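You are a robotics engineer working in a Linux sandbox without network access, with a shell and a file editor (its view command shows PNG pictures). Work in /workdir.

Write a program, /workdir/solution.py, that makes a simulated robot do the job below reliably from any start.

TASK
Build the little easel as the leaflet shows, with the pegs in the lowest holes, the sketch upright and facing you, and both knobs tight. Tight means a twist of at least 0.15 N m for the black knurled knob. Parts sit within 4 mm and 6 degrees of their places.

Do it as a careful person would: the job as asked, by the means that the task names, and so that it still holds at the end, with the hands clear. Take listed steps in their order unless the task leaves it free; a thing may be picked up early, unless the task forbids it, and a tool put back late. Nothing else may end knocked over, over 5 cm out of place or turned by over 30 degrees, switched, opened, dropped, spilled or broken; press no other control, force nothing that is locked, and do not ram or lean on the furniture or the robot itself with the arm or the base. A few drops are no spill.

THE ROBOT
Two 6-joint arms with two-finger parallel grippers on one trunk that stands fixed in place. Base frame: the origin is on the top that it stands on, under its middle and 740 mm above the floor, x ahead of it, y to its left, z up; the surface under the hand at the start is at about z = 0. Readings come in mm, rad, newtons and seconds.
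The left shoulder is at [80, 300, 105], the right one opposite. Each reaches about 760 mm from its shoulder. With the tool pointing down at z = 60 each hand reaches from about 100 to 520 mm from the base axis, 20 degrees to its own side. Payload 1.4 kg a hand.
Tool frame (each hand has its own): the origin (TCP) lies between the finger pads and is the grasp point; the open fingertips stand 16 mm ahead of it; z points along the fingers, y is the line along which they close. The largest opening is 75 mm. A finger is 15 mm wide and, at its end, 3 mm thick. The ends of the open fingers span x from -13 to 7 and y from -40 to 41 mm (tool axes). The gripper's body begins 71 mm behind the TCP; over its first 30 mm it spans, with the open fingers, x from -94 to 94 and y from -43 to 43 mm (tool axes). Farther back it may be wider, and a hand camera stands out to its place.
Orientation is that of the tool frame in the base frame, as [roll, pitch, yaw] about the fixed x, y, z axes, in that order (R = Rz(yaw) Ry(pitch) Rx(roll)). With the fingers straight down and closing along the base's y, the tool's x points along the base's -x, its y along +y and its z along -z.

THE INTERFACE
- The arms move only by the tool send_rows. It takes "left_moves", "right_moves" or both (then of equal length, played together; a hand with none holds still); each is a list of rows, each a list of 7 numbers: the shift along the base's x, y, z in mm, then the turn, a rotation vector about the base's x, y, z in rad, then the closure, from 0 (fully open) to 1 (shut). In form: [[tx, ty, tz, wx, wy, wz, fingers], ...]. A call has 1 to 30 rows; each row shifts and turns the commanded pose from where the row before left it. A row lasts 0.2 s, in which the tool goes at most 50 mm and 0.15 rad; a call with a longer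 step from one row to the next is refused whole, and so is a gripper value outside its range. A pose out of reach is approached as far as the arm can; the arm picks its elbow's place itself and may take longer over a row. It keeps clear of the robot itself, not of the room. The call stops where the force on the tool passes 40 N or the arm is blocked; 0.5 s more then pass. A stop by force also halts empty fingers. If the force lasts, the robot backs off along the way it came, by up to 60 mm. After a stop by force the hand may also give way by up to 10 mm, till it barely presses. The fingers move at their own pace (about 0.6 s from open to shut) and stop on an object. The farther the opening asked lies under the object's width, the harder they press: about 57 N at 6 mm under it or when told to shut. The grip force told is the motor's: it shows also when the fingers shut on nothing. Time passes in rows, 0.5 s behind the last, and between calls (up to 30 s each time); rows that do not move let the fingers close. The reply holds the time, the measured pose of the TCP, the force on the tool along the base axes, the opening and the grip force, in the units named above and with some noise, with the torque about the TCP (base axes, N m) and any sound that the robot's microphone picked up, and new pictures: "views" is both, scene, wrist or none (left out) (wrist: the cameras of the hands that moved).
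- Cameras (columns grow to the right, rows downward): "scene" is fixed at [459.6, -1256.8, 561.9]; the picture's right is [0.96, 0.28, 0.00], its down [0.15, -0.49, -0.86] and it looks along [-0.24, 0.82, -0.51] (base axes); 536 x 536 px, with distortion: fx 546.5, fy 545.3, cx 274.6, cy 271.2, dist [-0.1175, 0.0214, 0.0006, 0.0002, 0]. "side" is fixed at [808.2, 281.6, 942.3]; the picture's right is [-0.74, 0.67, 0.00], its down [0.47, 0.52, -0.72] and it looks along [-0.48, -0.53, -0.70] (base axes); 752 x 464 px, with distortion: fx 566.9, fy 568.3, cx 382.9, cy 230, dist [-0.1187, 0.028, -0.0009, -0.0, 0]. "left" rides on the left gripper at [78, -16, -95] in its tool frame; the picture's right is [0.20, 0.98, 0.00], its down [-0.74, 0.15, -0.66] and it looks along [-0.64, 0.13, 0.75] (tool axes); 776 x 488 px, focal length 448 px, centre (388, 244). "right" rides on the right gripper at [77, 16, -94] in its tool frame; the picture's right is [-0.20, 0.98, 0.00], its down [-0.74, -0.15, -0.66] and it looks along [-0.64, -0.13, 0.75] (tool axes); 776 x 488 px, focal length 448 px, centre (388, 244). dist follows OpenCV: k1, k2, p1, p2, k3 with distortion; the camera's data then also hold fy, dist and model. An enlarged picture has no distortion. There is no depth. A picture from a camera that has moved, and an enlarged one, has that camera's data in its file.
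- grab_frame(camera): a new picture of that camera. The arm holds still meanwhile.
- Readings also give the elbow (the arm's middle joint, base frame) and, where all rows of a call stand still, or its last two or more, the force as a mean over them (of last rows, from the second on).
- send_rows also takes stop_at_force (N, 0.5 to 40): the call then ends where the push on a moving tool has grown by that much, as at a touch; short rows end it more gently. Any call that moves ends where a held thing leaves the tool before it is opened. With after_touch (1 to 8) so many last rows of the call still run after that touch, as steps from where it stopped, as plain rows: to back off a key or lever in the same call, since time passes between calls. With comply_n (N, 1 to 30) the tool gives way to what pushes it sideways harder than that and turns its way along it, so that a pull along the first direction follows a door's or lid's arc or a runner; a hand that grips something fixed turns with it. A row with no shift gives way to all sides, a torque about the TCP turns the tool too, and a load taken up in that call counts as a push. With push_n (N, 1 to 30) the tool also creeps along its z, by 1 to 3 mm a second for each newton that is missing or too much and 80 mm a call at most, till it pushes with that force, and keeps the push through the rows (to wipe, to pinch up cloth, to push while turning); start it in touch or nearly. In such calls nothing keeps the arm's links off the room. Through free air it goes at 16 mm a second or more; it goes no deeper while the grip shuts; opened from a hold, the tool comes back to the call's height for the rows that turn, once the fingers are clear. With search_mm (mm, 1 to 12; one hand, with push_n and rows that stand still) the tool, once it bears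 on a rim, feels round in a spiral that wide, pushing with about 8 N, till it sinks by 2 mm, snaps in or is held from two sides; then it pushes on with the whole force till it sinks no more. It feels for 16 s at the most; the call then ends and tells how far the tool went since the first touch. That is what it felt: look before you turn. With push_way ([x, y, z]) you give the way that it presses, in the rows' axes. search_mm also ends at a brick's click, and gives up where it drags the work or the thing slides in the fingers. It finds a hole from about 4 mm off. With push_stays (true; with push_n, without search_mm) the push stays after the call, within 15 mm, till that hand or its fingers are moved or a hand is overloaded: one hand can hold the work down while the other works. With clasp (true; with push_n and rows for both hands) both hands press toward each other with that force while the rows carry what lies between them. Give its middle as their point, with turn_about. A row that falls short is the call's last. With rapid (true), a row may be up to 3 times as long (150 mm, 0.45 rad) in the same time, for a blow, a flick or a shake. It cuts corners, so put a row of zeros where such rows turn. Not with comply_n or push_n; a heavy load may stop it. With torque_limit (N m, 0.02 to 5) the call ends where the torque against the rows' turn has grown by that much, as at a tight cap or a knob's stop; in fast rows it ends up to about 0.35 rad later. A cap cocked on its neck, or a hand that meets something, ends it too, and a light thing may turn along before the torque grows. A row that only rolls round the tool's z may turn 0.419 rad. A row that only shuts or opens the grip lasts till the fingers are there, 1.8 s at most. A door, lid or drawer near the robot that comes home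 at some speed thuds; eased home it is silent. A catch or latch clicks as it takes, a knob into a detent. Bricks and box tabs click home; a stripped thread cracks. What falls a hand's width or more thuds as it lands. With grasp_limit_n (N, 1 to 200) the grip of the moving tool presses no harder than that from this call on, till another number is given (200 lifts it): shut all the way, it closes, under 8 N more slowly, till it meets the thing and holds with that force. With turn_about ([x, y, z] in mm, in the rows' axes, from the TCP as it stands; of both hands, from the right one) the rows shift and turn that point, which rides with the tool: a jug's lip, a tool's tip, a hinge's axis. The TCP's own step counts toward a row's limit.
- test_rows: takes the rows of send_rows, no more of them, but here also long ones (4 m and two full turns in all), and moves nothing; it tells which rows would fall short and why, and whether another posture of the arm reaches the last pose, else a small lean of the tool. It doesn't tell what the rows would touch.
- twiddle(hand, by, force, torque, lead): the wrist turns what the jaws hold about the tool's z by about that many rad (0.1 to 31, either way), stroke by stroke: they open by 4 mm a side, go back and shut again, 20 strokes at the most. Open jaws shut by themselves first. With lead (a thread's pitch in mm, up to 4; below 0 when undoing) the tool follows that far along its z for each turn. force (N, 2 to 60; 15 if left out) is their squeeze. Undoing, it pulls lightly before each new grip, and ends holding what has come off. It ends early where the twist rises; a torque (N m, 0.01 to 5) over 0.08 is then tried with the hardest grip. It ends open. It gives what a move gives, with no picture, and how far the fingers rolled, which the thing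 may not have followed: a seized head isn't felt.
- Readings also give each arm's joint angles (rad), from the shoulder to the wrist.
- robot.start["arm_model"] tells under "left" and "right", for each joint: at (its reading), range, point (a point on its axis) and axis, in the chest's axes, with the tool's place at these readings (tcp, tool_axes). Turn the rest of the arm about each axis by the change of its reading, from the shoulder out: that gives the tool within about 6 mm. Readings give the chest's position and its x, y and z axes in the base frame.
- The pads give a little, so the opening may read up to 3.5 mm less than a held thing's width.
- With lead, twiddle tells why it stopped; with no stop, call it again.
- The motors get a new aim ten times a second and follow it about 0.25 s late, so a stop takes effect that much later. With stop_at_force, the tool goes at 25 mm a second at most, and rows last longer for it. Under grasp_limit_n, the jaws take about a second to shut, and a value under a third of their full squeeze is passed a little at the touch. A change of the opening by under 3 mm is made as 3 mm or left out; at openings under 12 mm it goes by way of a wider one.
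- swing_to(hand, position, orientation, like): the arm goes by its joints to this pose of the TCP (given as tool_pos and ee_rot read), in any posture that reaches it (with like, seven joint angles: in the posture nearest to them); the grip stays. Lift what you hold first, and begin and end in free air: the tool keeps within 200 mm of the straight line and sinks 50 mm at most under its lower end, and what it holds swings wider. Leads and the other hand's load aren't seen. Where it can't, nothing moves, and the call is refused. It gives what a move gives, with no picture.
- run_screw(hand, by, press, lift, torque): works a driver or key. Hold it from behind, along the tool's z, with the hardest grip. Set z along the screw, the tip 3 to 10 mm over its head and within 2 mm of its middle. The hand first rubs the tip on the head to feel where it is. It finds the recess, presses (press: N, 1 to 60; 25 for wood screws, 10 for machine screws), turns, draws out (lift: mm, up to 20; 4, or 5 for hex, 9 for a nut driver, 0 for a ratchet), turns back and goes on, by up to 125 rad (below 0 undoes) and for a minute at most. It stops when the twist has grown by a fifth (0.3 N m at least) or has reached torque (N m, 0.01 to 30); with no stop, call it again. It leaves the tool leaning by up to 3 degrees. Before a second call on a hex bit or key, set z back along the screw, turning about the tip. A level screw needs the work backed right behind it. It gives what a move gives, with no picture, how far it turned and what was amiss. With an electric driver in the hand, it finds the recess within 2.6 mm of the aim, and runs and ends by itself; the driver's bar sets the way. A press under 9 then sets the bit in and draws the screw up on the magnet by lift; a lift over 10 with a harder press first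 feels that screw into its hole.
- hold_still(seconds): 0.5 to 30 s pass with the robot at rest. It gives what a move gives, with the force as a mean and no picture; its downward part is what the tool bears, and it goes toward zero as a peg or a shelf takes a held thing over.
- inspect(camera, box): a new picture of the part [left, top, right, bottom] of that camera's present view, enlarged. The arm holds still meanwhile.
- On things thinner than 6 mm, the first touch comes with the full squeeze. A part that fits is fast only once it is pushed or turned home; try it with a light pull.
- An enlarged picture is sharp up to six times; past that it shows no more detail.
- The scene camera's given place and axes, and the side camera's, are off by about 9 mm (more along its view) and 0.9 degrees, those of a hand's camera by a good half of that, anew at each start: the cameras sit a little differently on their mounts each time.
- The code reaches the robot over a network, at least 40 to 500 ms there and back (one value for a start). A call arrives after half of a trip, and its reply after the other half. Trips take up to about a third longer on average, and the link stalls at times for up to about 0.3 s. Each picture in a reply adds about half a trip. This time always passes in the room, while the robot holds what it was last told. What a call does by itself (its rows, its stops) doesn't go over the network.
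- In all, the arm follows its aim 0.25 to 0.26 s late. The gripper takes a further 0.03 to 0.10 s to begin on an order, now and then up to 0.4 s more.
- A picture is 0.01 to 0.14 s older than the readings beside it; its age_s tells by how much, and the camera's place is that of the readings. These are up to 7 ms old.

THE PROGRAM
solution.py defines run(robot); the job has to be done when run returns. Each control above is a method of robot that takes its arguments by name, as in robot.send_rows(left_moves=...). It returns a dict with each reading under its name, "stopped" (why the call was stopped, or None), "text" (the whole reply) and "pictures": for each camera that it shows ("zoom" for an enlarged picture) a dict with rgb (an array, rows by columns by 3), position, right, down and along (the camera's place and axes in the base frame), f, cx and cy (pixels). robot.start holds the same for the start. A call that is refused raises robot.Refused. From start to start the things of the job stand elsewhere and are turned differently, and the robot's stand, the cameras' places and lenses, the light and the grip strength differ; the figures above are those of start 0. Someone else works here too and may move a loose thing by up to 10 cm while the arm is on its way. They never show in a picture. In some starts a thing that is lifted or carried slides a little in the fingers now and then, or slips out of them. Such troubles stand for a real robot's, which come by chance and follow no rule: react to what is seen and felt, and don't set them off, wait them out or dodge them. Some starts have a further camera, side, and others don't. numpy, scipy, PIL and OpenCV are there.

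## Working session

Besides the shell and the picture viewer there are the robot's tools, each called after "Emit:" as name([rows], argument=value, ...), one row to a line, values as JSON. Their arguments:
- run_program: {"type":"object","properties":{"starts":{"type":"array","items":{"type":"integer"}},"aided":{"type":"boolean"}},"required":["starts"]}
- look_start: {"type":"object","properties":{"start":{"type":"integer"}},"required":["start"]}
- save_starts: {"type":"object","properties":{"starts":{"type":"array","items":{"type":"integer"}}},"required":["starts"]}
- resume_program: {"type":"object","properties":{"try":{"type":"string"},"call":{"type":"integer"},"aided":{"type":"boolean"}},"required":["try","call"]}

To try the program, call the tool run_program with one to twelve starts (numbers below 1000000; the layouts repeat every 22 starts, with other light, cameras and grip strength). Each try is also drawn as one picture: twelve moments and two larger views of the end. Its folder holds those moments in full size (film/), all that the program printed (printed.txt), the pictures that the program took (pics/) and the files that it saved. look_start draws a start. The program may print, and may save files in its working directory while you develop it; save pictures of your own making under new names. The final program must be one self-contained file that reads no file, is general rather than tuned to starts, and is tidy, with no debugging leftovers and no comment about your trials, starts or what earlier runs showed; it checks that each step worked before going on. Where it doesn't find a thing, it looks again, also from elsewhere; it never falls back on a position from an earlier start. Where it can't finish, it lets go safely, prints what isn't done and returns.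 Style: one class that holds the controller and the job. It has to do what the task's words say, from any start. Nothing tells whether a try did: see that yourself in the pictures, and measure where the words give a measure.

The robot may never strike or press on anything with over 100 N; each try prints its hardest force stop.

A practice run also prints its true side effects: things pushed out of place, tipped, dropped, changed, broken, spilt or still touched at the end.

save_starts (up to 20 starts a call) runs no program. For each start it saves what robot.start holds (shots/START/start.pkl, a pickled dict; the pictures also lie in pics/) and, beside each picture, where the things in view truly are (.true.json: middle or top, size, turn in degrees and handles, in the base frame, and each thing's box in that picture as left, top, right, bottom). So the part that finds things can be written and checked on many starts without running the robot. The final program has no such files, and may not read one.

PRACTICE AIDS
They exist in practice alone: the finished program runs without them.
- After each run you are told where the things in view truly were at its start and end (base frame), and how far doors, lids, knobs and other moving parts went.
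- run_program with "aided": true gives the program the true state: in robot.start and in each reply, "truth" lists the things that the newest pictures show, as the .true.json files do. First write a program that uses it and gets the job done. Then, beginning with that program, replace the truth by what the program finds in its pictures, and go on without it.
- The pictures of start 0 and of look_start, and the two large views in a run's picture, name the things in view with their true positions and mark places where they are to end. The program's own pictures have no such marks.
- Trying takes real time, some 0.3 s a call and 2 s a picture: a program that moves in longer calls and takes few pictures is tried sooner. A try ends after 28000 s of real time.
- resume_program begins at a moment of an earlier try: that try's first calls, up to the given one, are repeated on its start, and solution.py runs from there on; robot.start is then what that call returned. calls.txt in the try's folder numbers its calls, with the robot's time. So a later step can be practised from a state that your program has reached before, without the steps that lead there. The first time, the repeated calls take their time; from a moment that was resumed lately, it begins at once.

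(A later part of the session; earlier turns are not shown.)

```bash
cd /workdir && grep -n "0 \* cost" job.py && sed -n 120,290p job.py
```

```text
188:        seats = self.seat_strain(name, G, 0 * cost, self.pose("plinth"))
            self.pursue()
            if set(self.lost) - {"leaflet"}:
                self.survey(pan)
        if set(self.lost) - {"leaflet"}:
            raise Failure(f"nowhere to be seen: {', '.join(self.lost)}")

    # ------------------------------------------------------------ planning

    def mounted(self, name):
        return self.parent[name] == HOSTS[name] and name not in self.lost

    def pinned(self, name):
        """Whether a part is on, and held there by one that came later."""
        return self.mounted(name) and any(self.mounted(other) for other in PINNED_BY.get(name, ()))

    def seat(self, name):
        """Where a part belongs, going by the parts that carry it."""
        if name in BARS:
            level = np.clip(self.pose(name)[2, 3], SEATS[name][2, 3], 225)
            a, b = (apply(self.local[f"upright {i}"], level * Z) for i in (1, 2))
            return self.pose("plinth") @ flat(*(a + b)[:2] / 2, np.degrees(np.arctan2(a[0] - b[0], b[1] - a[1]))) @ SEATS[name]
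        T = self.pose(HOSTS[name]) @ inv(SEATS.get(HOSTS[name], np.eye(4))) @ SEATS[name]
        if name in KNOBS:
            return T @ shift(*apply(inv(T) @ self.pose(f"upright {name[-1]}"), 231 * Z)[:2])
        return T

    def options(self, name):
        """A part's grasps in all its alike turns, with their costs."""
        cost, G = map(np.array, zip(*GRASPS[kind(name)]))
        G = alike(name) @ G[:, None]
        if kind(name) == "upright" and self.parent[name] is None:
            cost = cost + from_above(self.pose(name) @ G).min(1)
        return np.repeat(cost[:, None], G.shape[1], axis=1), G

    def pick_strain(self, name, T, G, cost, obstacles):
        """The cost of each grasp for taking a part from this pose, or for putting it there."""
        tool, width = (T @ G).reshape(-1, 4, 4), held_width(name, G.reshape(-1, 4, 4)[0]) + 14
        cost = cost.ravel() + from_above(tool)
        poses = np.stack([tool, tool @ shift(z=-45), shift(z=40) @ tool], axis=1)
        if obstacles is not None:
            screens = [planes for solids, _, _ in obstacles for planes in solids]
            top = apply(T, WIRES[kind(name)]).mean(0) + 12 * Z
            cost += sum(4 * behind((poses[:, i] @ MOUNT)[:, :3, 3], top, screens, -8) for i in (0, 1))
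        return self.strain(poses, obstacles, width, cost).reshape(G.shape[:-2])

    def seat_strain(self, name, G, cost, plinth):
        """The cost of each grasp for bringing a part to its seat, with the plinth at this pose."""
        placed = {"plinth": plinth} | {other: plinth @ SEATS[other] for other in ORDER[:ORDER.index(name)]}
        seat, lead, width = plinth @ SEATS[name], LEADS[kind(name)], WIDTHS[kind(name)]
        tool = G.reshape(-1, 4, 4)
        poses = np.stack([seat @ tool, seat @ shift(z=lead.entry + lead.clear + 14) @ tool, seat @ tool @ shift(z=-30)], axis=1)
        return self.strain(poses, self.obstacles([name], placed), width + 8, cost.ravel()).reshape(cost.shape)

    def floor_room(self, name, poses):
        """For each pose of a part, how near it comes to other things on the table, or to the table's edge."""
        others = [self.outline(other) for other in PARTS if not self.rides(other, name)]
        points = np.concatenate(others + [skin(corners(-50, 50, -100, 100, 0, 5) + STAND, 15)])
        local = np.einsum("nji,nmj->nmi", poses[:, :3, :3], points[points[:, 2] < 32] - poses[:, None, :3, 3])
        low, high = WIRES[kind(name)].min(0), WIRES[kind(name)].max(0)
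        room = (np.abs(local - (low + high) / 2) - (high - low) / 2).max(2).min(1)
        forward = (inv(self.pose("holder")) @ poses)[:, 0] @ np.c_[corners(*np.c_[low, high].ravel()), np.ones(8)].T
        beyond = forward.max(1) - 320
        return np.minimum(room, np.maximum(30 - beyond / 2, -beyond) if name == "plinth" else 10 - beyond)

    def plan(self, name):
        """How to take a part: the grasp, its roll, and its alike turn for the seat or else a spot where to take it anew."""
        T, (cost, G), obstacles = self.pose(name), self.options(name), self.obstacles([name])
        picks = self.pick_strain(name, T, G, cost, obstacles)
        seats = self.seat_strain(name, G, 0 * cost, self.pose("plinth"))
        way = np.abs(joints(T @ G)[:, :, None] - joints(self.pose("plinth") @ SEATS[name] @ G)[:, None]).sum(-1)
        total = picks[:, :, None] + seats[:, None] + 0.15 * way
        if np.isfinite(total.min()):
            i, a, b = np.unravel_index(total.argmin(), total.shape)
            return G[i, a], np.eye(4), G[i, a] @ inv(G[i, b]), None
        first, second, roll = G, G, np.eye(4)
        lying = shift(-T[0, 3], -T[1, 3], -self.outline(name)[:, 2].min()) @ T
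        seats = cost + np.minimum(seats, seats.min(1, keepdims=True) + 3)
        if kind(name) == "brace":
            if np.isinf(picks.min()):
                first, picks = RIGHTING, self.pick_strain(name, T, RIGHTING, np.zeros(len(RIGHTING)), obstacles)
            if np.isinf(picks.min()):
                second, seats = RIGHTING, np.zeros(len(RIGHTING))
            else:
                lying = np.eye(4)
        if np.isinf(picks.min()) and kind(name) in TURNING:
            first = TURNING[kind(name)]
            picks = self.pick_strain(name, T, first, np.zeros(len(first)), obstacles)
        elif np.isinf(picks.min()) and kind(name) in ("trough", "upright", *BARS):
            far, first, rolls = map(np.array, zip(*far_grasps(name, T)))
            picks = self.pick_strain(name, T, rolls @ first, far, obstacles)
            first, picks, roll = first[picks.argmin()], picks.min(keepdims=True), rolls[picks.argmin()]
        seats = seats + from_above(lying @ second)
        if np.isinf(picks.min() + seats.min()):
            raise Setback(f"no grasp on the {name} suits")
        G, spot = self.regrasp(name, lying, cheapest(first, picks), cheapest(second, seats))
        return G, roll, np.eye(4), spot

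    def regrasp(self, name, lying, first, second):
        """One of the first grasps, and a spot where to leave the part lying for one of the second, or else in easy reach."""
        T, obstacles = self.pose(name), self.obstacles([name])
        if kind(name) == "brace":
            first = first[0], first[1] + 3 * (first[0][:, :3, 1] @ second[0][0, :3, 1] < 0)
        spots = np.array([flat(*STAND[:2], pan) @ flat(reach, 0, yaw) @ lying
                          for reach in range(220, 501, 30) for pan in range(-78, 71, 8) for yaw in range(0, 360, 15)])
        spots = spots[(inv(self.pose("holder")) @ spots)[:, 0, 3] > 0]
        room = self.floor_room(name, spots)
        spots, rough = spots[room > 12], 50 / (room[room > 12] - 6)
        reach, *ways = (np.linalg.norm(spots[:, :2, 3] - point[:2], axis=1)
                        for point in (STAND, T[:, 3], self.pose("plinth")[:, 3]))
        rough, interim = rough + sum(ways) / 400, 30 + np.abs(reach - 340) / 15
        down, up = (self.pick_strain(name, np.eye(4), spots[:, None] @ G, np.tile(cost, (len(spots), 1)), None).min(1)
                    for G, cost in (first, second))
        base, best = rough + down + np.minimum(up, interim), (np.inf, None, None)
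        for number, i in enumerate(np.argsort(base)[:400]):
            if base[i] < best[0] - 1 - number / 30:
                down, up = (self.pick_strain(name, spots[i], G, cost, obstacles) for G, cost in (first, second))
                best = min(best, (rough[i] + down.min() + min(up.min(), interim[i]), first[0][down.argmin()], spots[i]),
                           key=lambda item: item[0])
        if best[1] is None:
            raise Setback(f"there is no spot to take the {name} anew")
        self.log("regrasp", name, round(best[0], 1), best[2][:2, 3], round(heading(best[2])))
        return best[1:]

    # ------------------------------------------------------------ taking and leaving

    def company(self, name, T=None):
        """A part, after the big things near it that help to place it in a picture."""
        at = (self.pose(name) if T is None else T)[:3, 3]
        near = [other for other in ("plinth", "holder", "upright 1", "upright 2", "ledge", "sketch", "clamp", "rail")
                if other != name and other not in self.lost and np.linalg.norm(self.outline(other) - at, axis=1).min() < 130]
        return near + [name]

    def expect(self, name, names, needed=SEEN):
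        """Looks at things, among them a part that has to be where it is thought to be."""
        shares = self.look(names)
        if shares.get(name, 1) < needed:
            if self.parent[name] is None:
                self.lose(name)
            raise Setback(f"the {name} does not show as it should")
        self.miss([shares])

    def reach(self, name, G, width, spare=14):
        """Brings the open fingers round a part."""
        goal = self.pose(name) @ G
        mm, degrees = gap(self.pose("hand"), goal)
        if mm < 45 and self.pose("hand")[:3, 1] @ goal[:3, 1] > 0.98 and self.width > width + 3:
            self.aim = self.reading
            self.follow([between(self.pose("hand"), goal, share) for share in np.linspace(0, 1, int(max(mm, degrees) / 5) + 2)[1:]])
            self.look(self.company(name))
        else:
            self.withdraw()
            self.spread_to(width + spare)
            self.travel(self.short_of(goal, 45))
            self.expect(name, self.known(), SEEN if self.retrying or self.parent[name] else 0.75)
            nearer = self.pose(name) @ G @ shift(z=-22)
            self.go(nearer if self.slack(joints(nearer)) > 0 else between(self.pose("hand"), self.pose(name) @ G, 0.5))
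            self.expect(name, self.company(name))
            if spare < 10:
                self.settle(self.pose(name) @ G @ shift(z=-12), 0.9, 4)
            self.go(self.pose(name) @ G, 8)
        self.settle(self.pose(name) @ G, 1.3)

    def shut(self, name, width):
        if not -4.5 < self.grip(0, 25 if width == WIDTHS["trough"] else 200) - width < 2:
            raise Setback(f"the fingers missed the {name}")

    def take(self, name, G, roll, turned):
        """Takes a part, which then lies flat between the pads, and lifts it."""
        self.reach(name, roll @ G, held_width(name, G), 14 + gap(roll, np.eye(4))[1] / 5)
        self.shut(name, held_width(name, G))
        self.origin = self.pose(name) @ turned
```

```bash
cd /workdir && wc -l geo.py arm.py things.py core.py job.py build.py && cat fkall.sh && nproc
```

```text
   396 geo.py
   116 arm.py
   214 things.py
   629 core.py
   886 job.py
    34 build.py
  2275 total
#!/bin/bash
cd /workdir; a=""; b=""; i=0
for k in "$@"; do if (( i++ % 2 )); then a="$a $k"; else b="$b $k"; fi; done
(python3 fk2.py $a > /tmp/a.txt 2>&1 & python3 fk2.py $b > /tmp/b.txt 2>&1; wait); cat /tmp/a.txt /tmp/b.txt | grep -v "^calls\|is built"
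2
```

```bash
cd /workdir && export OMP_NUM_THREADS=1 && sed -i 's/self.seat_strain(name, G, 0 \* cost, /self.seat_strain(name, G, np.zeros(cost.shape), /' job.py && (ROLL="upright 1" STOP="peg 1" python3 fk2.py 1 > /tmp/a.txt 2>&1 & ROLL="upright 2" STOP="peg 1" python3 fk2.py 2 > /tmp/b.txt 2>&1; wait); cat /tmp/a.txt /tmp/b.txt; grep -n -i "upright" /tmp/fk/1/log.txt | cut -c1-170 | head -40
```

```text
calls 239 t 0 real 34
start 1 rows 1087 pics 109 cpu 34
calls 248 t 0 real 36
start 2 rows 1126 pics 107 cpu 36
1:FOUND ['holder', 'plinth', 'leaflet', 'ledge', 'clamp', 'upright 1', 'upright 2', 'rail', 'trough', 'knob 1', 'knob 2', 'sketch', 'brace 1', 'brace 2', 'peg 1', 'peg 2'
42:STEP upright 1
94:hover upright 1 [-0.04  0.01 -0.01]
97:led in upright 1 [-0.02  0.03 16.01  0.    0.01 -0.  ]
100:pushed upright 1 [-0.56  1.3  -1.98  0.45  0.2   0.1 ]
106:OFF upright 1 [0. 0. 0. 0. 0. 0.]
107:CK upright1 374 40 10
108:STEP upright 2
111:slide upright 1 21 [ 396.69 -252.68  -58.  ] [-9.01  0.   83.12]
143:hover upright 2 [ 0.   -0.03 -0.  ]
146:led in upright 2 [ 0.02 -0.   15.95 -0.01  0.   -0.  ]
149:pushed upright 2 [-0.86 -0.48 -2.04 -0.1   0.42 -0.08]
155:OFF upright 2 [0. 0. 0. 0. 0. 0.]
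156:CK upright2 602 58 16
244:slide upright 1 21 [ 396.69 -252.68 -100.  ] [  0.    -8.05 110.61]
```

```bash
cd /workdir && sed -n 1,120p job.py
```

```text
from core import *


class Job(Core):
    def __init__(self, robot):
        super().__init__(robot)
        self.current = self.spot = self.origin = None
        self.calibrated = self.retrying = self.unseen = False
        self.mends = dict.fromkeys(ORDER, 0)
        self.tight, self.settled, self.stuck = set(), set(), []
        self.see_fingers(make_view(robot.start["pictures"]["right"]) | {"camera": "right"})
        self.spread_to(0)

    # ------------------------------------------------------------ finding

    def seek(self, view):
        """Refines the known things from a view, and seeks the lost ones in it."""
        self.orient(view)
        self.study(view, self.known())
        for name in PARTS:
            if name in self.lost and name != "leaflet":
                find = self.find_fallen if kind(name) in FALLEN else self.find
                if self.resight(view, name) or name != "sketch" and find(view, name):
                    del self.lost[name]
            if "holder" in self.lost:
                break

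    def resight(self, view, name):
        """Whether a view plainly shows a lost thing where it is thought to be after all."""
        return (self.study(view, [name]).get(name, 0) > 0.85
                and self.match(view, [name])["pieces"] > 10 + np.ptp(WIRES[kind(name)], axis=0).max() / 6)

    def survey(self, pan):
        """Looks over the table, stretch by stretch, till nothing is lost."""
        for q in SURVEY[[1, 0, 2, 3, 4, 5]]:
            q = q + np.radians([pan + heading(self.pose("holder")), 0, 0, 0, 0, 0])
            if self.lost and self.clearance(q, self.obstacles(), self.width, self.carried())[0] > 20:
                self.travel(chain(q)[6], 35)
                self.seek(self.picture("right"))
            if "holder" in self.lost:
                self.pursue()
            if "holder" in self.lost:
                break
            if "leaflet" in self.lost:
                self.find_leaflet()

    def pursue(self):
        """Looks for lost things round where they were last seen."""
        for name, attempt in product(PARTS, range(3)):
            if self.lost.get(name) is not None:
                area = corners(-130, 130, -130, 130, 0, 20) + self.lost[name] * [1, 1, 0]
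                self.behold(area, Z + np.r_[self.random.normal(size=2), 0] * attempt / 3)
                if attempt == 2 and name in self.lost:
                    self.lost[name] = None

    def behold(self, points, toward, skip=()):
        """Looks at these points of the room from about that side."""
        self.withdraw()
        self.travel(self.viewpoint(points, toward, skip), 35)
        self.seek(self.picture("right"))

    def calibrate(self):
        """Sees the things from several sides, which shows where the cameras are and how the arm errs."""
        for camera in list(self.fixed):
            before = self.cover.copy(), dict(self.local)
            view = self.picture(camera, np.r_[self.outline("plinth"), self.outline("holder")])
            self.orient(view)
            shares = self.study(view, self.known())
            if sum(share > 0.75 for share in shares.values()) < max(len(shares) / 2, 2):
                self.cover, self.local = before
                self.fixed.remove(camera)
        for name, angle in (("plinth", 0), ("plinth", 120), ("holder", -60)):
            self.behold(self.outline(name), apply(turn(Z, angle), [0.6, 0, 1]), [name])
        self.find_leaflet()
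        self.calibrated = True

    def regard(self, name):
        """Looks at a part with every camera; gives the shares of its edges that they show."""
        names = self.company(name)
        looks = [self.look(names)] + [self.look(names, camera, self.outline(name)) for camera in self.fixed]
        return [shares[name] for shares in looks if name in shares]

    def confirm(self, name):
        """Looks at a part from up to three sides. It is lost if they show that it is not there."""
        shares = []
        for _ in range(3):
            self.loosen(name, 0.5)
            toward = Z + np.r_[self.random.normal(size=2), 0] * (1 if self.parent[name] or name in STOWED else 0.3)
            self.withdraw()
            self.travel(self.viewpoint(self.outline(name), toward, [name]), 35)
            shares += self.regard(name)
            if max(shares, default=0) > 0.75:
                return
        if max(shares, default=1) < SEEN and not self.pinned(name):
            self.lost[name] = self.outline(name).mean(0)
            if name not in ("sketch", "plinth"):
                self.believe(name, None, UNSEEN, np.ones(6))
            raise Setback(f"the {name} is not where it should be")

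    def lose(self, name):
        self.lost[name] = self.outline(name).mean(0)
        raise Setback(f"the {name} is not where it was")

    def miss(self, looks):
        """Gives up for lost a loose thing that these looks clearly do not show, nor a closer one."""
        for name in PARTS:
            best = max((shares[name] for shares in looks if name in shares), default=1)
            if best < 0.4 and self.parent[name] is None and name not in ("holder", "leaflet") and not self.retrying:
                if not any(self.look([name], camera, self.outline(name)).get(name, 0) > 0.7 for camera in self.fixed):
                    self.lose(name)

    def review(self):
        """Checks with the fixed cameras that the loose things still lie where they did."""
        points = np.concatenate([self.outline(name) for name in ["plinth"] + ORDER])
        self.miss([self.look(self.known(), camera, points) for camera in self.fixed])

    def locate(self):
        """Seeks what is lost, ever less strictly: round where it was, and all over the table."""
        for pan, self.lenience in ((0, 0), (35, 0), (0, 0.05), (14, 0.05), (-14, 0.1), (0, 0.16), (45, 0.16)):
            self.pursue()
```

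```bash
cd /workdir && sed -n 290,600p job.py
```

```text
        self.origin = self.pose(name) @ turned
        self.local[name] = self.local[name] @ roll
        self.attach(name, "hand")
        A = adjoint(G) * spread([0.5, 2, 0.5], [1.5, 1, 1.5])
        self.cover[self.slot[name], self.slot[name]] += A @ A.T
        A = adjoint(inv(G))
        self.absorb("hand", name, inv(G), A.T @ np.diag(spread([30, 0.3, 30], [0.5, 30, 0.5]) ** -2) @ A)
        self.attach(name, "hand", turned)
        if not self.engaged(name):
            self.go(shift(z=40) @ self.pose("hand"), 10)

    def holding(self, name, T):
        """The tool's pose that has the held part at this pose."""
        return T @ inv(self.local[name])

    def check_hold(self, name, slip):
        """Allows for a slip of the held part."""
        if self.width < WIDTHS[kind(name)] - 4.5:
            raise Setback(f"the {name} has slipped out")
        self.loosen(name, slip)

    def withdraw(self):
        """Draws the open fingers back while they are near anything, or round it."""
        for _ in range(2):
            T = self.pose("hand")
            goals = [T @ shift(z=-35), T @ shift(z=-55), shift(z=25) @ T @ shift(z=-35), shift(z=45) @ T]
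            q = joints(np.array([between(T, goal, share) for goal in goals for share in np.linspace(0, 1, 6)]))
            room = np.minimum(*(self.clearance(q, self.obstacles(), width, self.carried(), 15.0) for width in (0, self.width)))
            room = np.where(self.slack(q) > min(self.slack(q[0]), 0) - 1, room, -20).reshape(len(goals), -1)
            merit = room[:, -1] - room[0, 0] + 3 * (room.min(1) - room[0, 0]) - [0, 1, 3, 5]
            if room[0, 0] > 9 or merit.max() < 1:
                return
            self.go(goals[merit.argmax()])

    def put_down(self, name, spot):
        self.travel(self.holding(name, shift(z=25) @ spot))
        self.check_hold(name, 0.25)
        self.miss([self.look(self.known())])
        self.go(self.holding(name, shift(z=3) @ spot))
        self.settle(self.holding(name, shift(z=3) @ spot), 1.5, 1)
        self.follow([self.holding(name, shift(z=-2) @ spot)], 3)
        T = self.pose(name)
        self.relax()
        self.grip(held_width(name, inv(self.local[name])) + 10)
        self.lay(name, shift(*(T - spot)[:2, 3]) @ spot, 2, 2)
        self.look(self.company(name))

    def fetch(self, name):
        """Gets a part into the hand so that it can be brought to its seat."""
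        for _ in range(3):
            if self.parent[name] != "hand":
                *hold, self.spot = self.plan(name)
                self.take(name, *hold)
            if self.spot is None:
                return
            self.put_down(name, self.spot)
        raise Setback(f"the {name} cannot be taken as its seat needs")

    # ------------------------------------------------------------ fitting

    def off_seat(self, name):
        d = untwist(inv(self.seat(name)) @ self.pose(name))
        return np.r_[d[:3], np.degrees(d[3:])]

    def engaged(self, name):
        """Whether a part has found its way in."""
        off, lead = self.off_seat(name), LEADS[kind(name)]
        higher_end = off[2] + max(abs(np.radians(off[3])) * lead.corner[1] - 2, 0)
        return -8 < higher_end < lead.entry - (lead.rise + depth_of(lead)) / 2 and np.hypot(*off[:2]) < 4

    def sits(self, name):
        """Whether a part is home. A small one that was seen there may seem further off once later parts hide it."""
        off = self.off_seat(name) / (4 if name in self.settled else 1)
        return off[2] < (2 if kind(name) == "peg" else 2.8) and np.hypot(*off[:2]) < 3.5 and np.hypot(*off[3:5]) < 6

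    def look_at_seat(self, name, all_round=False, slip=0.05):
        """Looks at the held part and at where it goes, with the hand's camera or with all."""
        top = self.seat(name) @ shift(z=np.clip(self.off_seat(name)[2], 0, LEADS[kind(name)].entry))
        points = np.r_[apply(top, corners(-30, 30, -30, 30, -50, 30)), self.outline(name)]
        self.check_hold(name, slip)
        names = self.company(name, top)
        looks = [self.look(names)]
        if all_round or name == "sketch" or min(looks[0].values(), default=0) < SEEN:
            looks += [self.look(names, camera, points) for camera in self.fixed]
        for carrier in ("plinth", "hand"):
            if max([shares[other] for shares in looks for other in shares if self.rides(other, carrier)], default=1) < SEEN:
                raise Setback(f"the {name} and the easel do not show as they should")

    def hover(self, name, pose):
        """Brings the held part to a pose, seen from its seat, by what the cameras show."""
        tip = self.local[name][:3, 3]
        self.go(self.holding(name, self.seat(name) @ pose), 10)
        for number in range(3):
            self.settle(self.holding(name, self.seat(name) @ pose), 1.0, 2, tip)
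            self.look_at_seat(name, number == 0)
            miss = (inv(self.seat(name)) @ self.pose(name) - pose)[:3, 3]
            self.log("hover", name, miss)
            if np.linalg.norm(miss * [1, 1, 0.6]) < 1.5:
                break
        self.settle(self.holding(name, self.seat(name) @ pose), 1.0, 1, tip)

    def lead(self, name, way, pace):
        """Moves the held part along a way like that of lead_in, and allows for what its touch may have shifted."""
        seat = self.seat(name)
        self.follow([pressing(self.holding(name, seat @ pose), apply(seat @ pose, point), -seat[:3, 2], depth)
                     for pose, depth, point in way], pace)
        self.jolt()

    def jolt(self):
        """Allows for what a touch may have shifted on the easel."""
        self.loosen("plinth", 0.15)
        for other in self.load("plinth"):
            self.loosen(other, 0.1 if kind(other) in ("trough", "brace", "plinth") else 0.4)
        self.bind()

    def bind(self):
        """Takes in that the uprights run through the holes of the bars that are on."""
        for (name, (height, play)), (number, y) in product(BARS.items(), enumerate(POSTS, 1)):
            if self.mounted(name):
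                T, hole = self.relation(f"upright {number}", name)[0], np.array([0, y, height])
                A = adjoint(frame(-hole))[:2] / play
                self.absorb(f"upright {number}", name, shift(*-apply(T, hole)[:2]) @ T, A.T @ A)

    def push_home(self, name):
        """Pushes a part that has found its way in down to its seat, wiggling it where it sticks."""
        before, stalls = np.inf, 0
        floor = shift(z=9 * (name == "clamp" and not self.mends[name]))
        for _ in range(12):
            now = inv(self.seat(name) @ floor) @ self.pose(name)
            left = now[2, 3]
            stalls += left > before - 2
            if left < 1.4 + 0.6 * stalls or stalls > 3 or not self.engaged(name):
                break
            before, goal = left, frame(now[:3, 3] * max(1 - LEADS[kind(name)].stroke / left, 0))
            wiggle, way = 0.7 * stalls + (kind(name) == "peg"), []
            for share in np.arange(1, 13) / 12:
                aside = wiggle * (share < 1) * np.array([np.cos(4 * np.pi * share), np.sin(4 * np.pi * share)])
                pose = frame(between(now, goal, share)[:3, 3], between(now, goal, min(3 * share, 1))[:3, :3])
                way.append((floor @ shift(*aside) @ pose, 2 * (stalls > 0 or pose[2, 3] < 0.5), np.zeros(3)))
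            self.relax()
            self.lead(name, way, 6)
            self.look_at_seat(name, kind(name) == "ledge", 0.15)
            self.log("pushed", name, self.off_seat(name))

    def insert(self, name):
        """Leads the held part into its seat."""
        lead = LEADS[kind(name)]
        ways = [lead_in(name, (x, y)) for x in lead.sides for y in WAYS]
        tools = self.seat(name) @ np.array([[way[0][0], way[-3][0]] for way in ways]) @ inv(self.local[name])
        cost = self.strain(tools, self.obstacles(), self.width)
        if not np.isfinite(cost.min()):
            cost = self.strain(tools)
        if not np.isfinite(cost.min()) and kind(name) not in ("peg", "sketch"):
            self.spot = self.origin
            raise Setback(f"the {name} lies askew in the fingers")
        if lead.rise:
            cost += [20 * (way[0][2] @ inv(self.local[name])[:3, 2] < 0) for way in ways]
        ways = [ways[i] for i in np.argsort(cost) if cost[i] <= cost.min() + 10]
        self.log("ways", cost)
        above = self.seat(name) @ shift(z=lead.clear + 14) @ ways[0][0][0]
        self.travel(self.holding(name, above))
        self.look_at_seat(name, True, 0.25)
        if lead.clear:
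            self.settle(self.holding(name, self.seat(name) @ shift(z=lead.clear + 8) @ ways[0][0][0]), 2, 2, self.local[name][:3, 3])
        for attempt in range(8):
            aside = shift(*self.random.normal(size=2) * min(attempt / 3, 1))
            way = [(aside @ pose, depth, point) for pose, depth, point in ways[attempt % len(ways)]]
            self.hover(name, way[0][0])
            self.lead(name, way[1:], 2.5)
            self.look_at_seat(name, bool(lead.rise), 0.15)
            self.log("led in", name, self.off_seat(name))
            if self.engaged(name):
                return
            self.relax()
            self.follow([self.holding(name, self.seat(name) @ shift(z=lead.entry + 5))], 6)
        raise Setback(f"the {name} does not go in")

    def release(self, name):
        """Lets go of a part in its seat and sees whether it stays there."""
        left = max(self.off_seat(name)[2], 0)
        T = inv(self.pose(HOSTS[name])) @ self.seat(name) @ shift(z=left / 2)
        if kind(name) != "peg":
            self.relax()
        self.grip(WIDTHS[kind(name)] + 10)
        self.believe(name, HOSTS[name], T, spread([1, 1, 2 + left / 2], 1.5))
        self.jolt()
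        self.go(self.pose("hand") @ shift(z=-40))
        if max(self.regard(name), default=0) < 0.75:
            self.confirm(name)

    def mount_part(self, name):
        self.settled.discard(name)
        self.fetch(name)
        if name in KNOBS:
            span, start = self.sweep(name, inv(self.local[name]))
            self.attach(name, "hand", turn(Z, -start))
        if not self.engaged(name):
            self.insert(name)
        self.push_home(name)
        if not self.engaged(name):
            raise Setback(f"the {name} has come out again")
        if name in KNOBS:
            self.swing(name, inv(self.local[name]), 0, -span, 8)
        self.release(name)

    def mend(self, name):
        """Has a second look at a part that seems not to sit right, and helps it home."""
        self.confirm(name)
        if self.sits(name):
            return
        self.mends[name] += 1
        self.log("MEND", name, self.off_seat(name))
        if kind(name) == "peg":
            self.nudge(name, 55 * Z, -Z, self.off_seat(name)[2] + 1)
        elif name == "clamp" and (self.mends[name] != 3 or self.pinned(name)):
            beside = apply(self.relation("clamp", "sketch")[0], 100 * Z)[0] - 19
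            way = -X * np.copysign(1, beside) * (-1 if self.mends[name] == 2 and abs(beside) < 1.5 else 1)
            self.nudge("sketch", 15 * Y + 58 * Z - 3 * way, way, 3.2 + 0.58 * abs(beside))
            self.loosen(name)
        elif not self.pinned(name):
            return self.mount_part(name)
        self.regard(name)

    def poke(self, name, point, way, end=None):
        """The tool's pose on a part for pushing a point of it along a way, and on to a pose, with the shut fingers."""
        T = self.pose(name)
        R = Rotation.random(12000, random_state=self.random).as_matrix()
        R = R[R[:, :, 2] @ way > (0.57 if kind(name) == "peg" else 0.34)]
        tips = R @ corners(-7, 4.5, -3.3, 3.3, 16, 16).T
        ahead = way @ tips
        weight = np.exp(ahead - ahead.max(1, keepdims=True))
        touch = (tips * weight[:, None]).sum(2) / weight.sum(1, keepdims=True)
        G = np.tile(np.eye(4), (len(R), 1, 1))
        G[:, :3] = np.concatenate([R, (point - touch - np.outer(ahead.max(1) - touch @ way, way))[:, :, None]], axis=2)
        poses = np.stack([T @ frame(6 * way) @ G, T @ frame(-10 * way) @ G @ shift(z=-25)], axis=1)
        cost = 2 * (1 - R[:, :, 2] @ way) + 0.15 * np.abs(joints(T @ G) - self.angles()).sum(1)
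        if end is not None:
            poses = np.stack([poses[:, 1], T @ G], axis=1)
            cost = self.strain((end @ G)[:, None], cost=cost)
        best = np.argsort(self.strain(poses, cost=cost))[:150 if end is None else 500]
        cost = self.strain(poses[best], self.obstacles([name]), 0, cost[best])
        if end is not None:
            # The wrist gives under the push, so that the hand comes nearer to the easel than its tips do.
            leads = np.array([np.eye(4), frame(24 * way), frame(14 * way + 10 * cross(way, Z)), frame(14 * way - 10 * cross(way, Z))])
            cost = self.strain(end @ leads @ G[best, None], self.obstacles([name], self.carrying(end)), 0, cost)
        if not np.isfinite(cost.min()):
            raise Setback(f"the fingertips cannot get at the {name}")
        return G[best[cost.argmin()]]

    def approach(self, name, G, way):
        """Brings the shut fingertips to just short of their place on a part."""
        self.withdraw()
        if self.width > 3 and self.grip(0) > 3:
            raise Setback("something is between the fingers")
        self.travel(self.pose(name) @ frame(-10 * way) @ G @ shift(z=-25))
        self.look(self.company(name))
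        self.go(self.pose(name) @ frame(-6 * way) @ G, 10)
        self.settle(self.pose(name) @ frame(-6 * way) @ G, 2, 1, 16 * Z)

    def nudge(self, name, point, way, depth):
        """Pushes a point of a part that far along a way, both given in the part's axes."""
        G = self.poke(name, point, way)
        self.approach(name, G, way)
        T = self.pose(name)
        self.follow([T @ G, pressing(T @ frame(depth * way) @ G, apply(T, point), T[:3, :3] @ way, 2)], 2.5)
        self.follow([T @ frame(-10 * way) @ G @ shift(z=-25)], 10)
        self.jolt()
        self.loosen(name)

    # ------------------------------------------------------------ the knobs
    # The wrist cannot point straight down this high, so it swings round the knob's axis instead of rolling.

    def sweep(self, name, G):
        """The widest swing round a knob that the tool can make in a grasp: how wide, and where it starts."""
        angles = np.arange(0, 360, 4)
        q = joints(np.array([[self.seat(name) @ turn(Z, angle) @ shift(z=up) @ G for up in (-THREAD, 5)] for angle in angles]))
        free = (self.clearance(q[:, 0], self.obstacles([name]), 42, far=8.0) > 3.5) & (self.slack(q).min(1) > 5)
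        length, last = max((np.argmin(np.r_[np.roll(free[::-1], -i), False]), -i) for i in range(len(free)))
        if length < 6:
            raise Setback(f"the wrist cannot turn the {name}")
        return 4 * (length - 1), angles[last - 1]

    def swing(self, name, G, start, end, pace, **options):
        """Swings the tool round a knob's axis, from one angle to another, once the fingers are where they are to be."""
        T = self.seat(name) @ shift(z=self.off_seat(name)[2])
        angles = np.linspace(start, end, int(abs(end - start) / pace) + 2)
        return self.send([self.aim] + [self.as_read(T @ turn(Z, angle) @ G) for angle in angles[1:]], 21, **options)

    def stroke(self, name, G, start, end, pace):
        """Grips a knob and turns it; tells whether it resisted."""
        before = self.pose("rail")
        self.spread_to(0)
        stopped = self.swing(name, G, start, end, pace, torque_limit=0.22)
        if not -4.5 < self.width - WIDTHS["knob"] < 2:
            raise Setback(f"the fingers missed the {name}")
        self.local[name] = self.local[name] @ shift(z=(end - start) / 360 * (self.off_seat(name)[2] > -THREAD))
        self.loosen(name, 0.2)
        self.log("stroke", name, start, end, stopped, round(self.off_seat(name)[2] + THREAD, 2))
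        if stopped or pace < 8:
            A = adjoint(self.relation("plinth", name)[0])[:, 5] * 0.12
            self.cover[self.slot["plinth"], self.slot["plinth"]] += np.outer(A, A)
            self.jolt()
            self.look(self.company(name))
        return bool(stopped) or wrap(heading(before) - heading(self.pose("rail"))) > 6

    def tighten(self, name):
        """Turns a knob in strokes till it lies on the rail and has resisted twice running."""
        self.current, resisted = name, 0
        for number in range(48):
            if number == 0 or resisted:
                (span, start), G = max(((self.sweep(name, G), G) for G in TWISTS), key=lambda item: item[0][0] - 15 * item[1][2, 2])
```

```bash
cd /workdir && sed -n 600,890p job.py
```

```text
                (span, start), G = max(((self.sweep(name, G), G) for G in TWISTS), key=lambda item: item[0][0] - 15 * item[1][2, 2])
            if number % 4 == 0 or resisted:
                self.reach(name, inv(self.pose(name)) @ self.seat(name) @ shift(z=self.off_seat(name)[2]) @ turn(Z, start) @ G, 30)
            near = self.off_seat(name)[2] + THREAD < 1
            for first, last in pairwise(np.linspace(start, start - span, 3 if near else 2)):
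                stopped = self.stroke(name, G, first, last, 5 if near else 8)
                if stopped:
                    break
            resisted = resisted + 1 if stopped and first == start else int(stopped)
            self.spread_to(42)
            if stopped:
                self.send([self.aim, self.reading @ shift(z=-35)], 15)
            else:
                self.swing(name, G, start - span, start, 8)
            if resisted > (1 if near else 3):
                return self.tight.add(name)
        raise Setback(f"the {name} does not get tight")

    # ------------------------------------------------------------ turning the easel

    def carrying(self, T):
        """Where the easel's parts are if its plinth has this pose."""
        return {name: T @ self.relation("plinth", name)[0] for name in self.load("plinth")}

    def work_pose(self, names, front):
        """Where the plinth is to stand for these parts, with its front at about this angle to the arm."""
        now, goals = self.pose("plinth"), []
        for reach, pan, more in product(range(280, 421, 15), range(-32, 60, 4), (-18, -12, -6, 0, 6)):
            x, y = (flat(*STAND[:2], pan) @ shift(reach))[:2, 3]
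            goals.append((abs(reach - 340) / 50 + abs(more) / 8 + (more < -6) + np.hypot(x - now[0, 3], y - now[1, 3]) / 100,
                          x, y, pan + front + more))
        goals = np.array(goals)
        poses = np.array([flat(*goal[1:]) for goal in goals])
        cost = goals[:, 0] + 50 / self.floor_room("plinth", poses).clip(0.1)
        grasps, best, fitting = [(name, *self.options(name)) for name in names], (np.inf, None), 0
        for i in np.argsort(cost)[:700]:
            if cost[i] > min(best[0] - 2.2 * len(names), 12) or fitting > 30:
                break
            strain = 0.0
            for number, (name, price, G) in enumerate(grasps):
                strain += self.seat_strain(name, G, price, poses[i]).min()
                if np.isinf(strain):
                    grasps.insert(0, grasps.pop(number))
                    break
            else:
                strain += min(price for _, _, price in self.holds(poses[i])) / 2
                best = min(best, (cost[i] + strain, goals[i, 1:]), key=lambda item: item[0])
                fitting += np.isfinite(strain)
        if best[1] is None:
            raise Setback("there is no room to turn the easel")
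        return best[1]

    def ways_to(self, goal):
        """Rows of poses that take the plinth to a place and heading, each with a cost that grows near other things."""
        now = self.pose("plinth")
        start = np.array([*now[:2, 3], goal[2] + wrap(heading(now) - goal[2] - 60) + 60])
        share, ways = np.linspace(0, 1, 21)[:, None], []
        for attempt in range(60):
            aside = self.random.normal(size=3) * [1, 1, 0.3] * np.sqrt(attempt) * 7
            way = np.array([flat(*pose) for pose in start + share * (goal - start) + 4 * share * (1 - share) * aside])
            least = (self.floor_room("plinth", way) + 30 * (1 - share[:, 0]) ** 8).min()
            ways.append((0.6 * max(18 - least, 0) + np.abs(aside).sum() / 60, way))
        return sorted(ways, key=lambda item: item[0])

    def haul(self, goal):
        """The part to hold, the grasp and the poses that take the easel as far toward a goal as one hold can."""
        best = np.inf, None
        for number, (rough, way) in enumerate(self.ways_to(goal)):
            if rough + number / 6 - 14 < best[0] and rough < 25:
                worst = 0
                for step, T in enumerate(way[::4]):
                    holds = self.holds(T)
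                    worst = np.maximum(worst, [cost for _, _, cost in holds])
                    if not np.isfinite(worst.min()):
                        break
                    if step:
                        best = min(best, (rough + worst.min() - 4 * step, (*holds[worst.argmin()][:2], way[:4 * step + 1])),
                                   key=lambda item: item[0])
        return best[1]

    def holds(self, T):
        """The ways to hold the easel with its plinth at this pose: the part held, the grasp and its cost."""
        holds = []
        for name in [name for name in ORDER[1:3] if self.mounted(name)] or ["plinth"]:
            width, spare, grasps = HANDLES[kind(name)]
            cost, G = map(np.array, zip(*grasps))
            placed = self.carrying(T)
            poses = np.stack([placed[name] @ G, placed[name] @ G @ shift(z=-40)], axis=1)
            holds += zip([name] * len(G), G, self.strain(poses, self.obstacles([name], placed), width + spare, cost))
        return holds

    def slide(self, goal):
        """Slides the easel, in as many holds as it takes, to a place and heading."""
        for _ in range(5):
            mm, degrees = gap(self.pose("plinth"), flat(*goal))
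            haul = (mm > 18 or degrees > 5) and self.haul(goal)
            if not haul:
                return
            name, G, way = haul
            width, spare, _ = HANDLES[kind(name)]
            self.log("slide", name, len(way), goal, G[:3, 3])
            self.reach(name, G, width, spare)
            self.shut(name, width)
            self.attach("plinth", "hand")
            self.follow([self.holding("plinth", T) for T in way[1:]], 10)
            lag = inv(self.pose("plinth")) @ way[-1]
            self.follow([self.holding("plinth", way[-1] @ between(np.eye(4), lag, 0.8))], 8)
            T = self.pose("plinth")
            self.relax()
            self.grip(width + spare)
            self.believe("plinth", None, flat(*T[:2, 3], heading(T)), spread([5, 5, 0.3], [0.1, 0.1, 3]))
            self.go(self.pose("hand") @ shift(z=-45))
            self.look(["plinth"] + self.company("plinth")[:-1])

    def askew(self, T):
        """By how many degrees, clockwise, a plinth at this pose has to turn to face the robot."""
        return wrap(heading(T) - np.degrees(np.arctan2(-T[1, 3], -T[0, 3])) - 140) + 140

    def swivelled(self, pivot, angle):
        """The poses through which the plinth goes as it turns clockwise about one of its points."""
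        return np.array([self.pose("plinth") @ about(pivot, turn(Z, -part)) for part in range(0, angle + 1, 5)])

    def best_shove(self):
        """The push that best turns the easel toward the robot: the tool's pose on it, point, way, pivot and angle."""
        options = []
        for (point, way, pivot), angle in product(SHOVES, (15, 30, 45, 60)):
            poses = self.swivelled(pivot, angle)
            room = self.floor_room("plinth", poses)
            cost = (abs(self.askew(poses[-1]) - 5) + 3 * np.clip(35 - room[2:], 0, None).max()
                    + abs(np.linalg.norm(poses[-1, :3, 3] - STAND) - 340) / 4 + 40 * self.stuck.count(pivot))
            if room.min() > min(room[0] - 4, 15):
                options.append((cost, np.array(point), way, pivot, angle))
        for _, point, way, pivot, angle in sorted(options, key=lambda option: option[0]):
            with suppress(Setback):
                return self.poke("plinth", point, way, self.swivelled(pivot, angle)[-1]), point, way, pivot, angle
        raise Setback("there is no room to turn the easel")

    def sight_easel(self):
        """Finds the easel, as one piece, after a push; tells whether a camera has shown it."""
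        seen, names = False, self.load("plinth")
        for camera in ["right"] + self.fixed:
            view = self.picture(camera, None if camera == "right" else np.concatenate([self.outline(name) for name in names]))
            found = self.match(view, names)
            self.log("   easel", camera, round(found["share"], 2), found["pieces"], round(found["odds"], 1))
            if found["share"] > 0.75 and found["pieces"] > 30:
                self.accept(view, "plinth", found, 0.7, 0.3)
                seen = True
        return seen

    def shove(self, G, point, way, pivot):
        """Pushes the easel round by 15 degrees, and sees where it has got to; tells whether the push can go on."""
        start = self.pose("plinth")
        poses = [pressing(T @ G, apply(T, point), T[:3, :3] @ way, 7) for T in self.swivelled(pivot, 15)[1:]]
        stopped = self.follow(poses, 9, stop_at_force=24)
        tip = apply(self.pose("hand"), 16 * Z)
        T = min((start @ about(pivot, turn(Z, -angle)) for angle in range(14)), key=lambda T: np.linalg.norm(apply(T @ G, 16 * Z) - tip))
        self.believe("plinth", None, T, spread([6, 6, 0.3], [0.1, 0.1, 3]))
        self.unseen = not self.sight_easel()
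        T, ahead = self.pose("plinth"), self.swivelled(pivot, 15)[-1:]
        self.log("shoved", np.round(untwist(inv(start) @ T) * [1, 1, 1, 57, 57, 57], 1), (inv(T) @ self.pose("hand") - G)[:3, 3])
        if stopped or wrap(heading(start) - heading(T)) < 6:
            self.stuck.append(pivot)
            return False
        return (not self.unseen and self.askew(T) >= ASKEW and gap(self.pose("hand"), T @ G)[0] < 20
                and self.floor_room("plinth", ahead)[0] > 12
                and np.isfinite(self.strain((ahead @ G)[None], self.obstacles(["plinth"], self.carrying(ahead[0])))[0]))

    def face_robot(self):
        """Swivels the easel by pushes near its plinth's corners till it faces the robot."""
        for _ in range(12):
            if self.askew(self.pose("plinth")) < ASKEW:
                return
            G, point, way, pivot, angle = self.best_shove()
            self.log("shove", pivot, angle, self.askew(self.pose("plinth")))
            self.approach("plinth", G, way)
            for _ in range(angle // 15):
                if not self.shove(G, point, way, pivot):
                    break
            self.relax(15)
            self.go(frame(self.pose("plinth")[:3, :3] @ (-10 * way)) @ self.pose("hand") @ shift(z=-30))
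            if self.unseen:
                self.confirm("plinth")
        raise Setback("the easel does not come round to face the robot")

    # ------------------------------------------------------------ the whole job

    def make_room(self, name):
        """Slides the easel to where the arm can fit this part and those that follow."""
        names, front = next(stage for stage in STAGES if name in stage[0])
        if kind(name) == "upright" and abs(self.pose(name)[2, 1]) > 0.7:
            names, front = [name], 30  # one that has rolled over is held by its other faces
        T, (cost, G) = self.pose("plinth"), self.options(name)
        angle = wrap(heading(T) - np.degrees(np.arctan2(*(T[:3, 3] - STAND)[1::-1])) - front)
        if name == names[0] and front and abs(angle) > 12 or not np.isfinite(self.seat_strain(name, G, cost, T).min()):
            self.review()
            self.slide(self.work_pose(names[names.index(name):], front))

    def secure(self, name):
        """Mounts a part unless it is on, and sees to it that it sits."""
        self.current = name
        if not self.mounted(name):
            if not self.load():
                self.make_room(name)
            self.mount_part(name)
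            self.retrying = False
        for _ in range(4):
            if not self.sits(name) and self.mends[name] < 4:
                self.mend(name)
        if self.sits(name) and kind(name) in ("trough", "brace", "peg"):
            self.settled.add(name)

    def work(self):
        """Goes through all that is not done yet."""
        self.locate()
        if not self.calibrated:
            self.calibrate()
        for name in ORDER:
            self.secure(name)
        for name in KNOBS:
            if name not in self.tight:
                self.tighten(name)
        self.face_robot()
        self.jolt()
        for side in (1, -1):
            self.behold(np.r_[self.outline("plinth"), self.outline("rail")], self.pose("plinth")[:3, :3] @ [1, side, 1], self.load("plinth"))
        for name in ORDER:
            self.secure(name)

    def recover(self):
        """Gets the hand clear after a setback and finds out how things stand."""
        self.retrying = True
        self.send([], 1)
        for name in self.load()[:1]:
            if name == "plinth":
                T = self.pose(name)
                self.grip(self.width + 8)
                self.lay(name, flat(*T[:2, 3], heading(T)), 8, 5)
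            elif self.width < WIDTHS[kind(name)] - 4.5:
                self.lost[name] = self.outline(name).mean(0)
                if np.hypot(*self.off_seat(name)[:2]) < 15:
                    self.believe(name, HOSTS[name], inv(self.pose(HOSTS[name])) @ self.seat(name), spread([2, 2, 5], 2))
                else:
                    self.lay(name, self.origin if name == "sketch" else UNSEEN, 3, 3)
            elif self.engaged(name):
                return self.release(name)
            else:
                self.loosen(name)
                self.go(shift(z=20) @ self.pose("hand") @ shift(z=-10))
        if not self.load():
            self.grip(min(self.width + 8, 75))
            self.withdraw()
        self.locate()
        self.jolt()
        self.confirm("plinth")
        if self.current and not self.load():
            self.confirm(self.current)

    def undone(self):
        return ([f"the {name} is not in its place" for name in ORDER if not (self.mounted(name) and self.sits(name))]
                + [f"the {name} is not tight" for name in KNOBS if name not in self.tight]
                + ["the sketch does not face the robot"] * bool(abs(self.askew(self.pose("plinth"))) > 40))

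    def retreat(self):
        """Puts back what the hand holds, and takes the hand away from the work."""
        for name in self.load()[:1]:
            self.put_down(name, self.origin)
        self.withdraw()
        self.travel(chain(SURVEY[0])[6], 35)

    def run(self):
        self.robot.send_rows(left_moves=[[0.0] * 6 + [1.0]])  # shut, the idle hand leaves more room
        for attempt in range(16):
            try:
                if attempt:
                    self.recover()
                self.work()
                break
            except (Setback, ValueError, self.robot.Refused) as setback:
                print(f"setback: {setback}")
            except Failure as failure:
                print(failure)
                break
        try:
            self.retreat()
        except (Setback, self.robot.Refused) as setback:
            print(f"setback: {setback}")
        print("; ".join(self.undone()) or "the easel is built")
```

```bash
cd /workdir && grep -n "STEP\|slide\|regrasp\|setback\|OFF" /tmp/fk/1/log.txt | cut -c1-170; echo; grep -n "STEP\|slide\|regrasp\|setback\|OFF" /tmp/fk/2/log.txt | cut -c1-170; grep -n "ROLL" -B2 -A8 fk2.py; grep -n "STAGES" -A4 things.py
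```

```text
13:STEP trough
40:OFF trough [0. 0. 0. 0. 0. 0.]
42:STEP upright 1
45:slide plinth 21 [ 392.57 -229.31  -54.  ] [-31.76  82.2   37.57]
62:slide plinth 21 [ 377.9  -232.43   42.  ] [-31.76  82.2   37.57]
106:OFF upright 1 [0. 0. 0. 0. 0. 0.]
108:STEP upright 2
111:slide upright 1 21 [ 396.69 -252.68  -58.  ] [-9.01  0.   83.12]
155:OFF upright 2 [0. 0. 0. 0. 0. 0.]
157:STEP brace 1
158:regrasp brace 1 4.7 [ 317.   -126.65] 4
197:OFF brace 1 [ 0. -0.  0.  0.  0.  0.]
199:STEP brace 2
200:regrasp brace 2 5.3 [ 317.   -126.65] 4
239:OFF brace 2 [0. 0. 0. 0. 0. 0.]
241:STEP peg 1
244:slide upright 1 21 [ 396.69 -252.68 -100.  ] [  0.    -8.05 110.61]
289:OFF peg 1 [ 0.  0.  0.  0. -0. -0.]

13:STEP trough
42:OFF trough [0. 0. 0. 0. 0. 0.]
44:STEP upright 1
47:slide plinth 21 [ 333.88 -241.78  -54.  ] [-31.76  82.2   37.57]
92:OFF upright 1 [-0.  0.  0.  0.  0.  0.]
94:STEP upright 2
97:slide upright 1 21 [ 429.1  -274.19   34.  ] [-9.01  0.   83.12]
143:OFF upright 2 [0. 0. 0. 0. 0. 0.]
145:STEP brace 1
146:regrasp brace 1 4.8 [ 242.39 -176.98] 64
187:OFF brace 1 [0. 0. 0. 0. 0. 0.]
189:STEP brace 2
190:regrasp brace 2 5.4 [ 242.39 -176.98] 64
232:OFF brace 2 [0. 0. 0. 0. 0. 0.]
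234:STEP peg 1
237:slide upright 1 17 [ 399.17 -276.28 -104.  ] [-9.01  0.   83.12]
250:slide upright 1 21 [ 399.17 -276.28 -104.  ] [ 0.   -8.73 99.06]
298:OFF peg 1 [ 0.  0.  0.  0. -0. -0.]
15-J.locate=locate
16-def secure(s,name,old=J.secure):
17:    if name==os.environ.get('ROLL') and not s.mounted(name) and not hasattr(s,'rolled'): s.rolled=1; s.make_room(name); s.local[name]=s.local[name]@turn(Z,90)
18-    old(s,name)
19-J.secure=secure
20-def stroke(s,name,G,start,end,pace,old=J.stroke):
21-    s.spread_to(30); s.spread_to=lambda w:None
22-    try: old(s,name,G,start,end,pace)
23-    finally: del s.spread_to
24-    return s.off_seat(name)[2]<-6.4
25-J.stroke=stroke
177:STAGES = [(ORDER[:1], 0), (ORDER[1:5], -66), (ORDER[5:], -108)]
178-
179-# A part goes in with one corner ahead, slides till that corner bears, and then is set straight.
180-# entry: its height over the seat at the first touch; clear: how much higher it has to come in;
181-# corner: the leading one; tilt: about x and y; dip: how far the corner then sinks; slide: from where to where;
```

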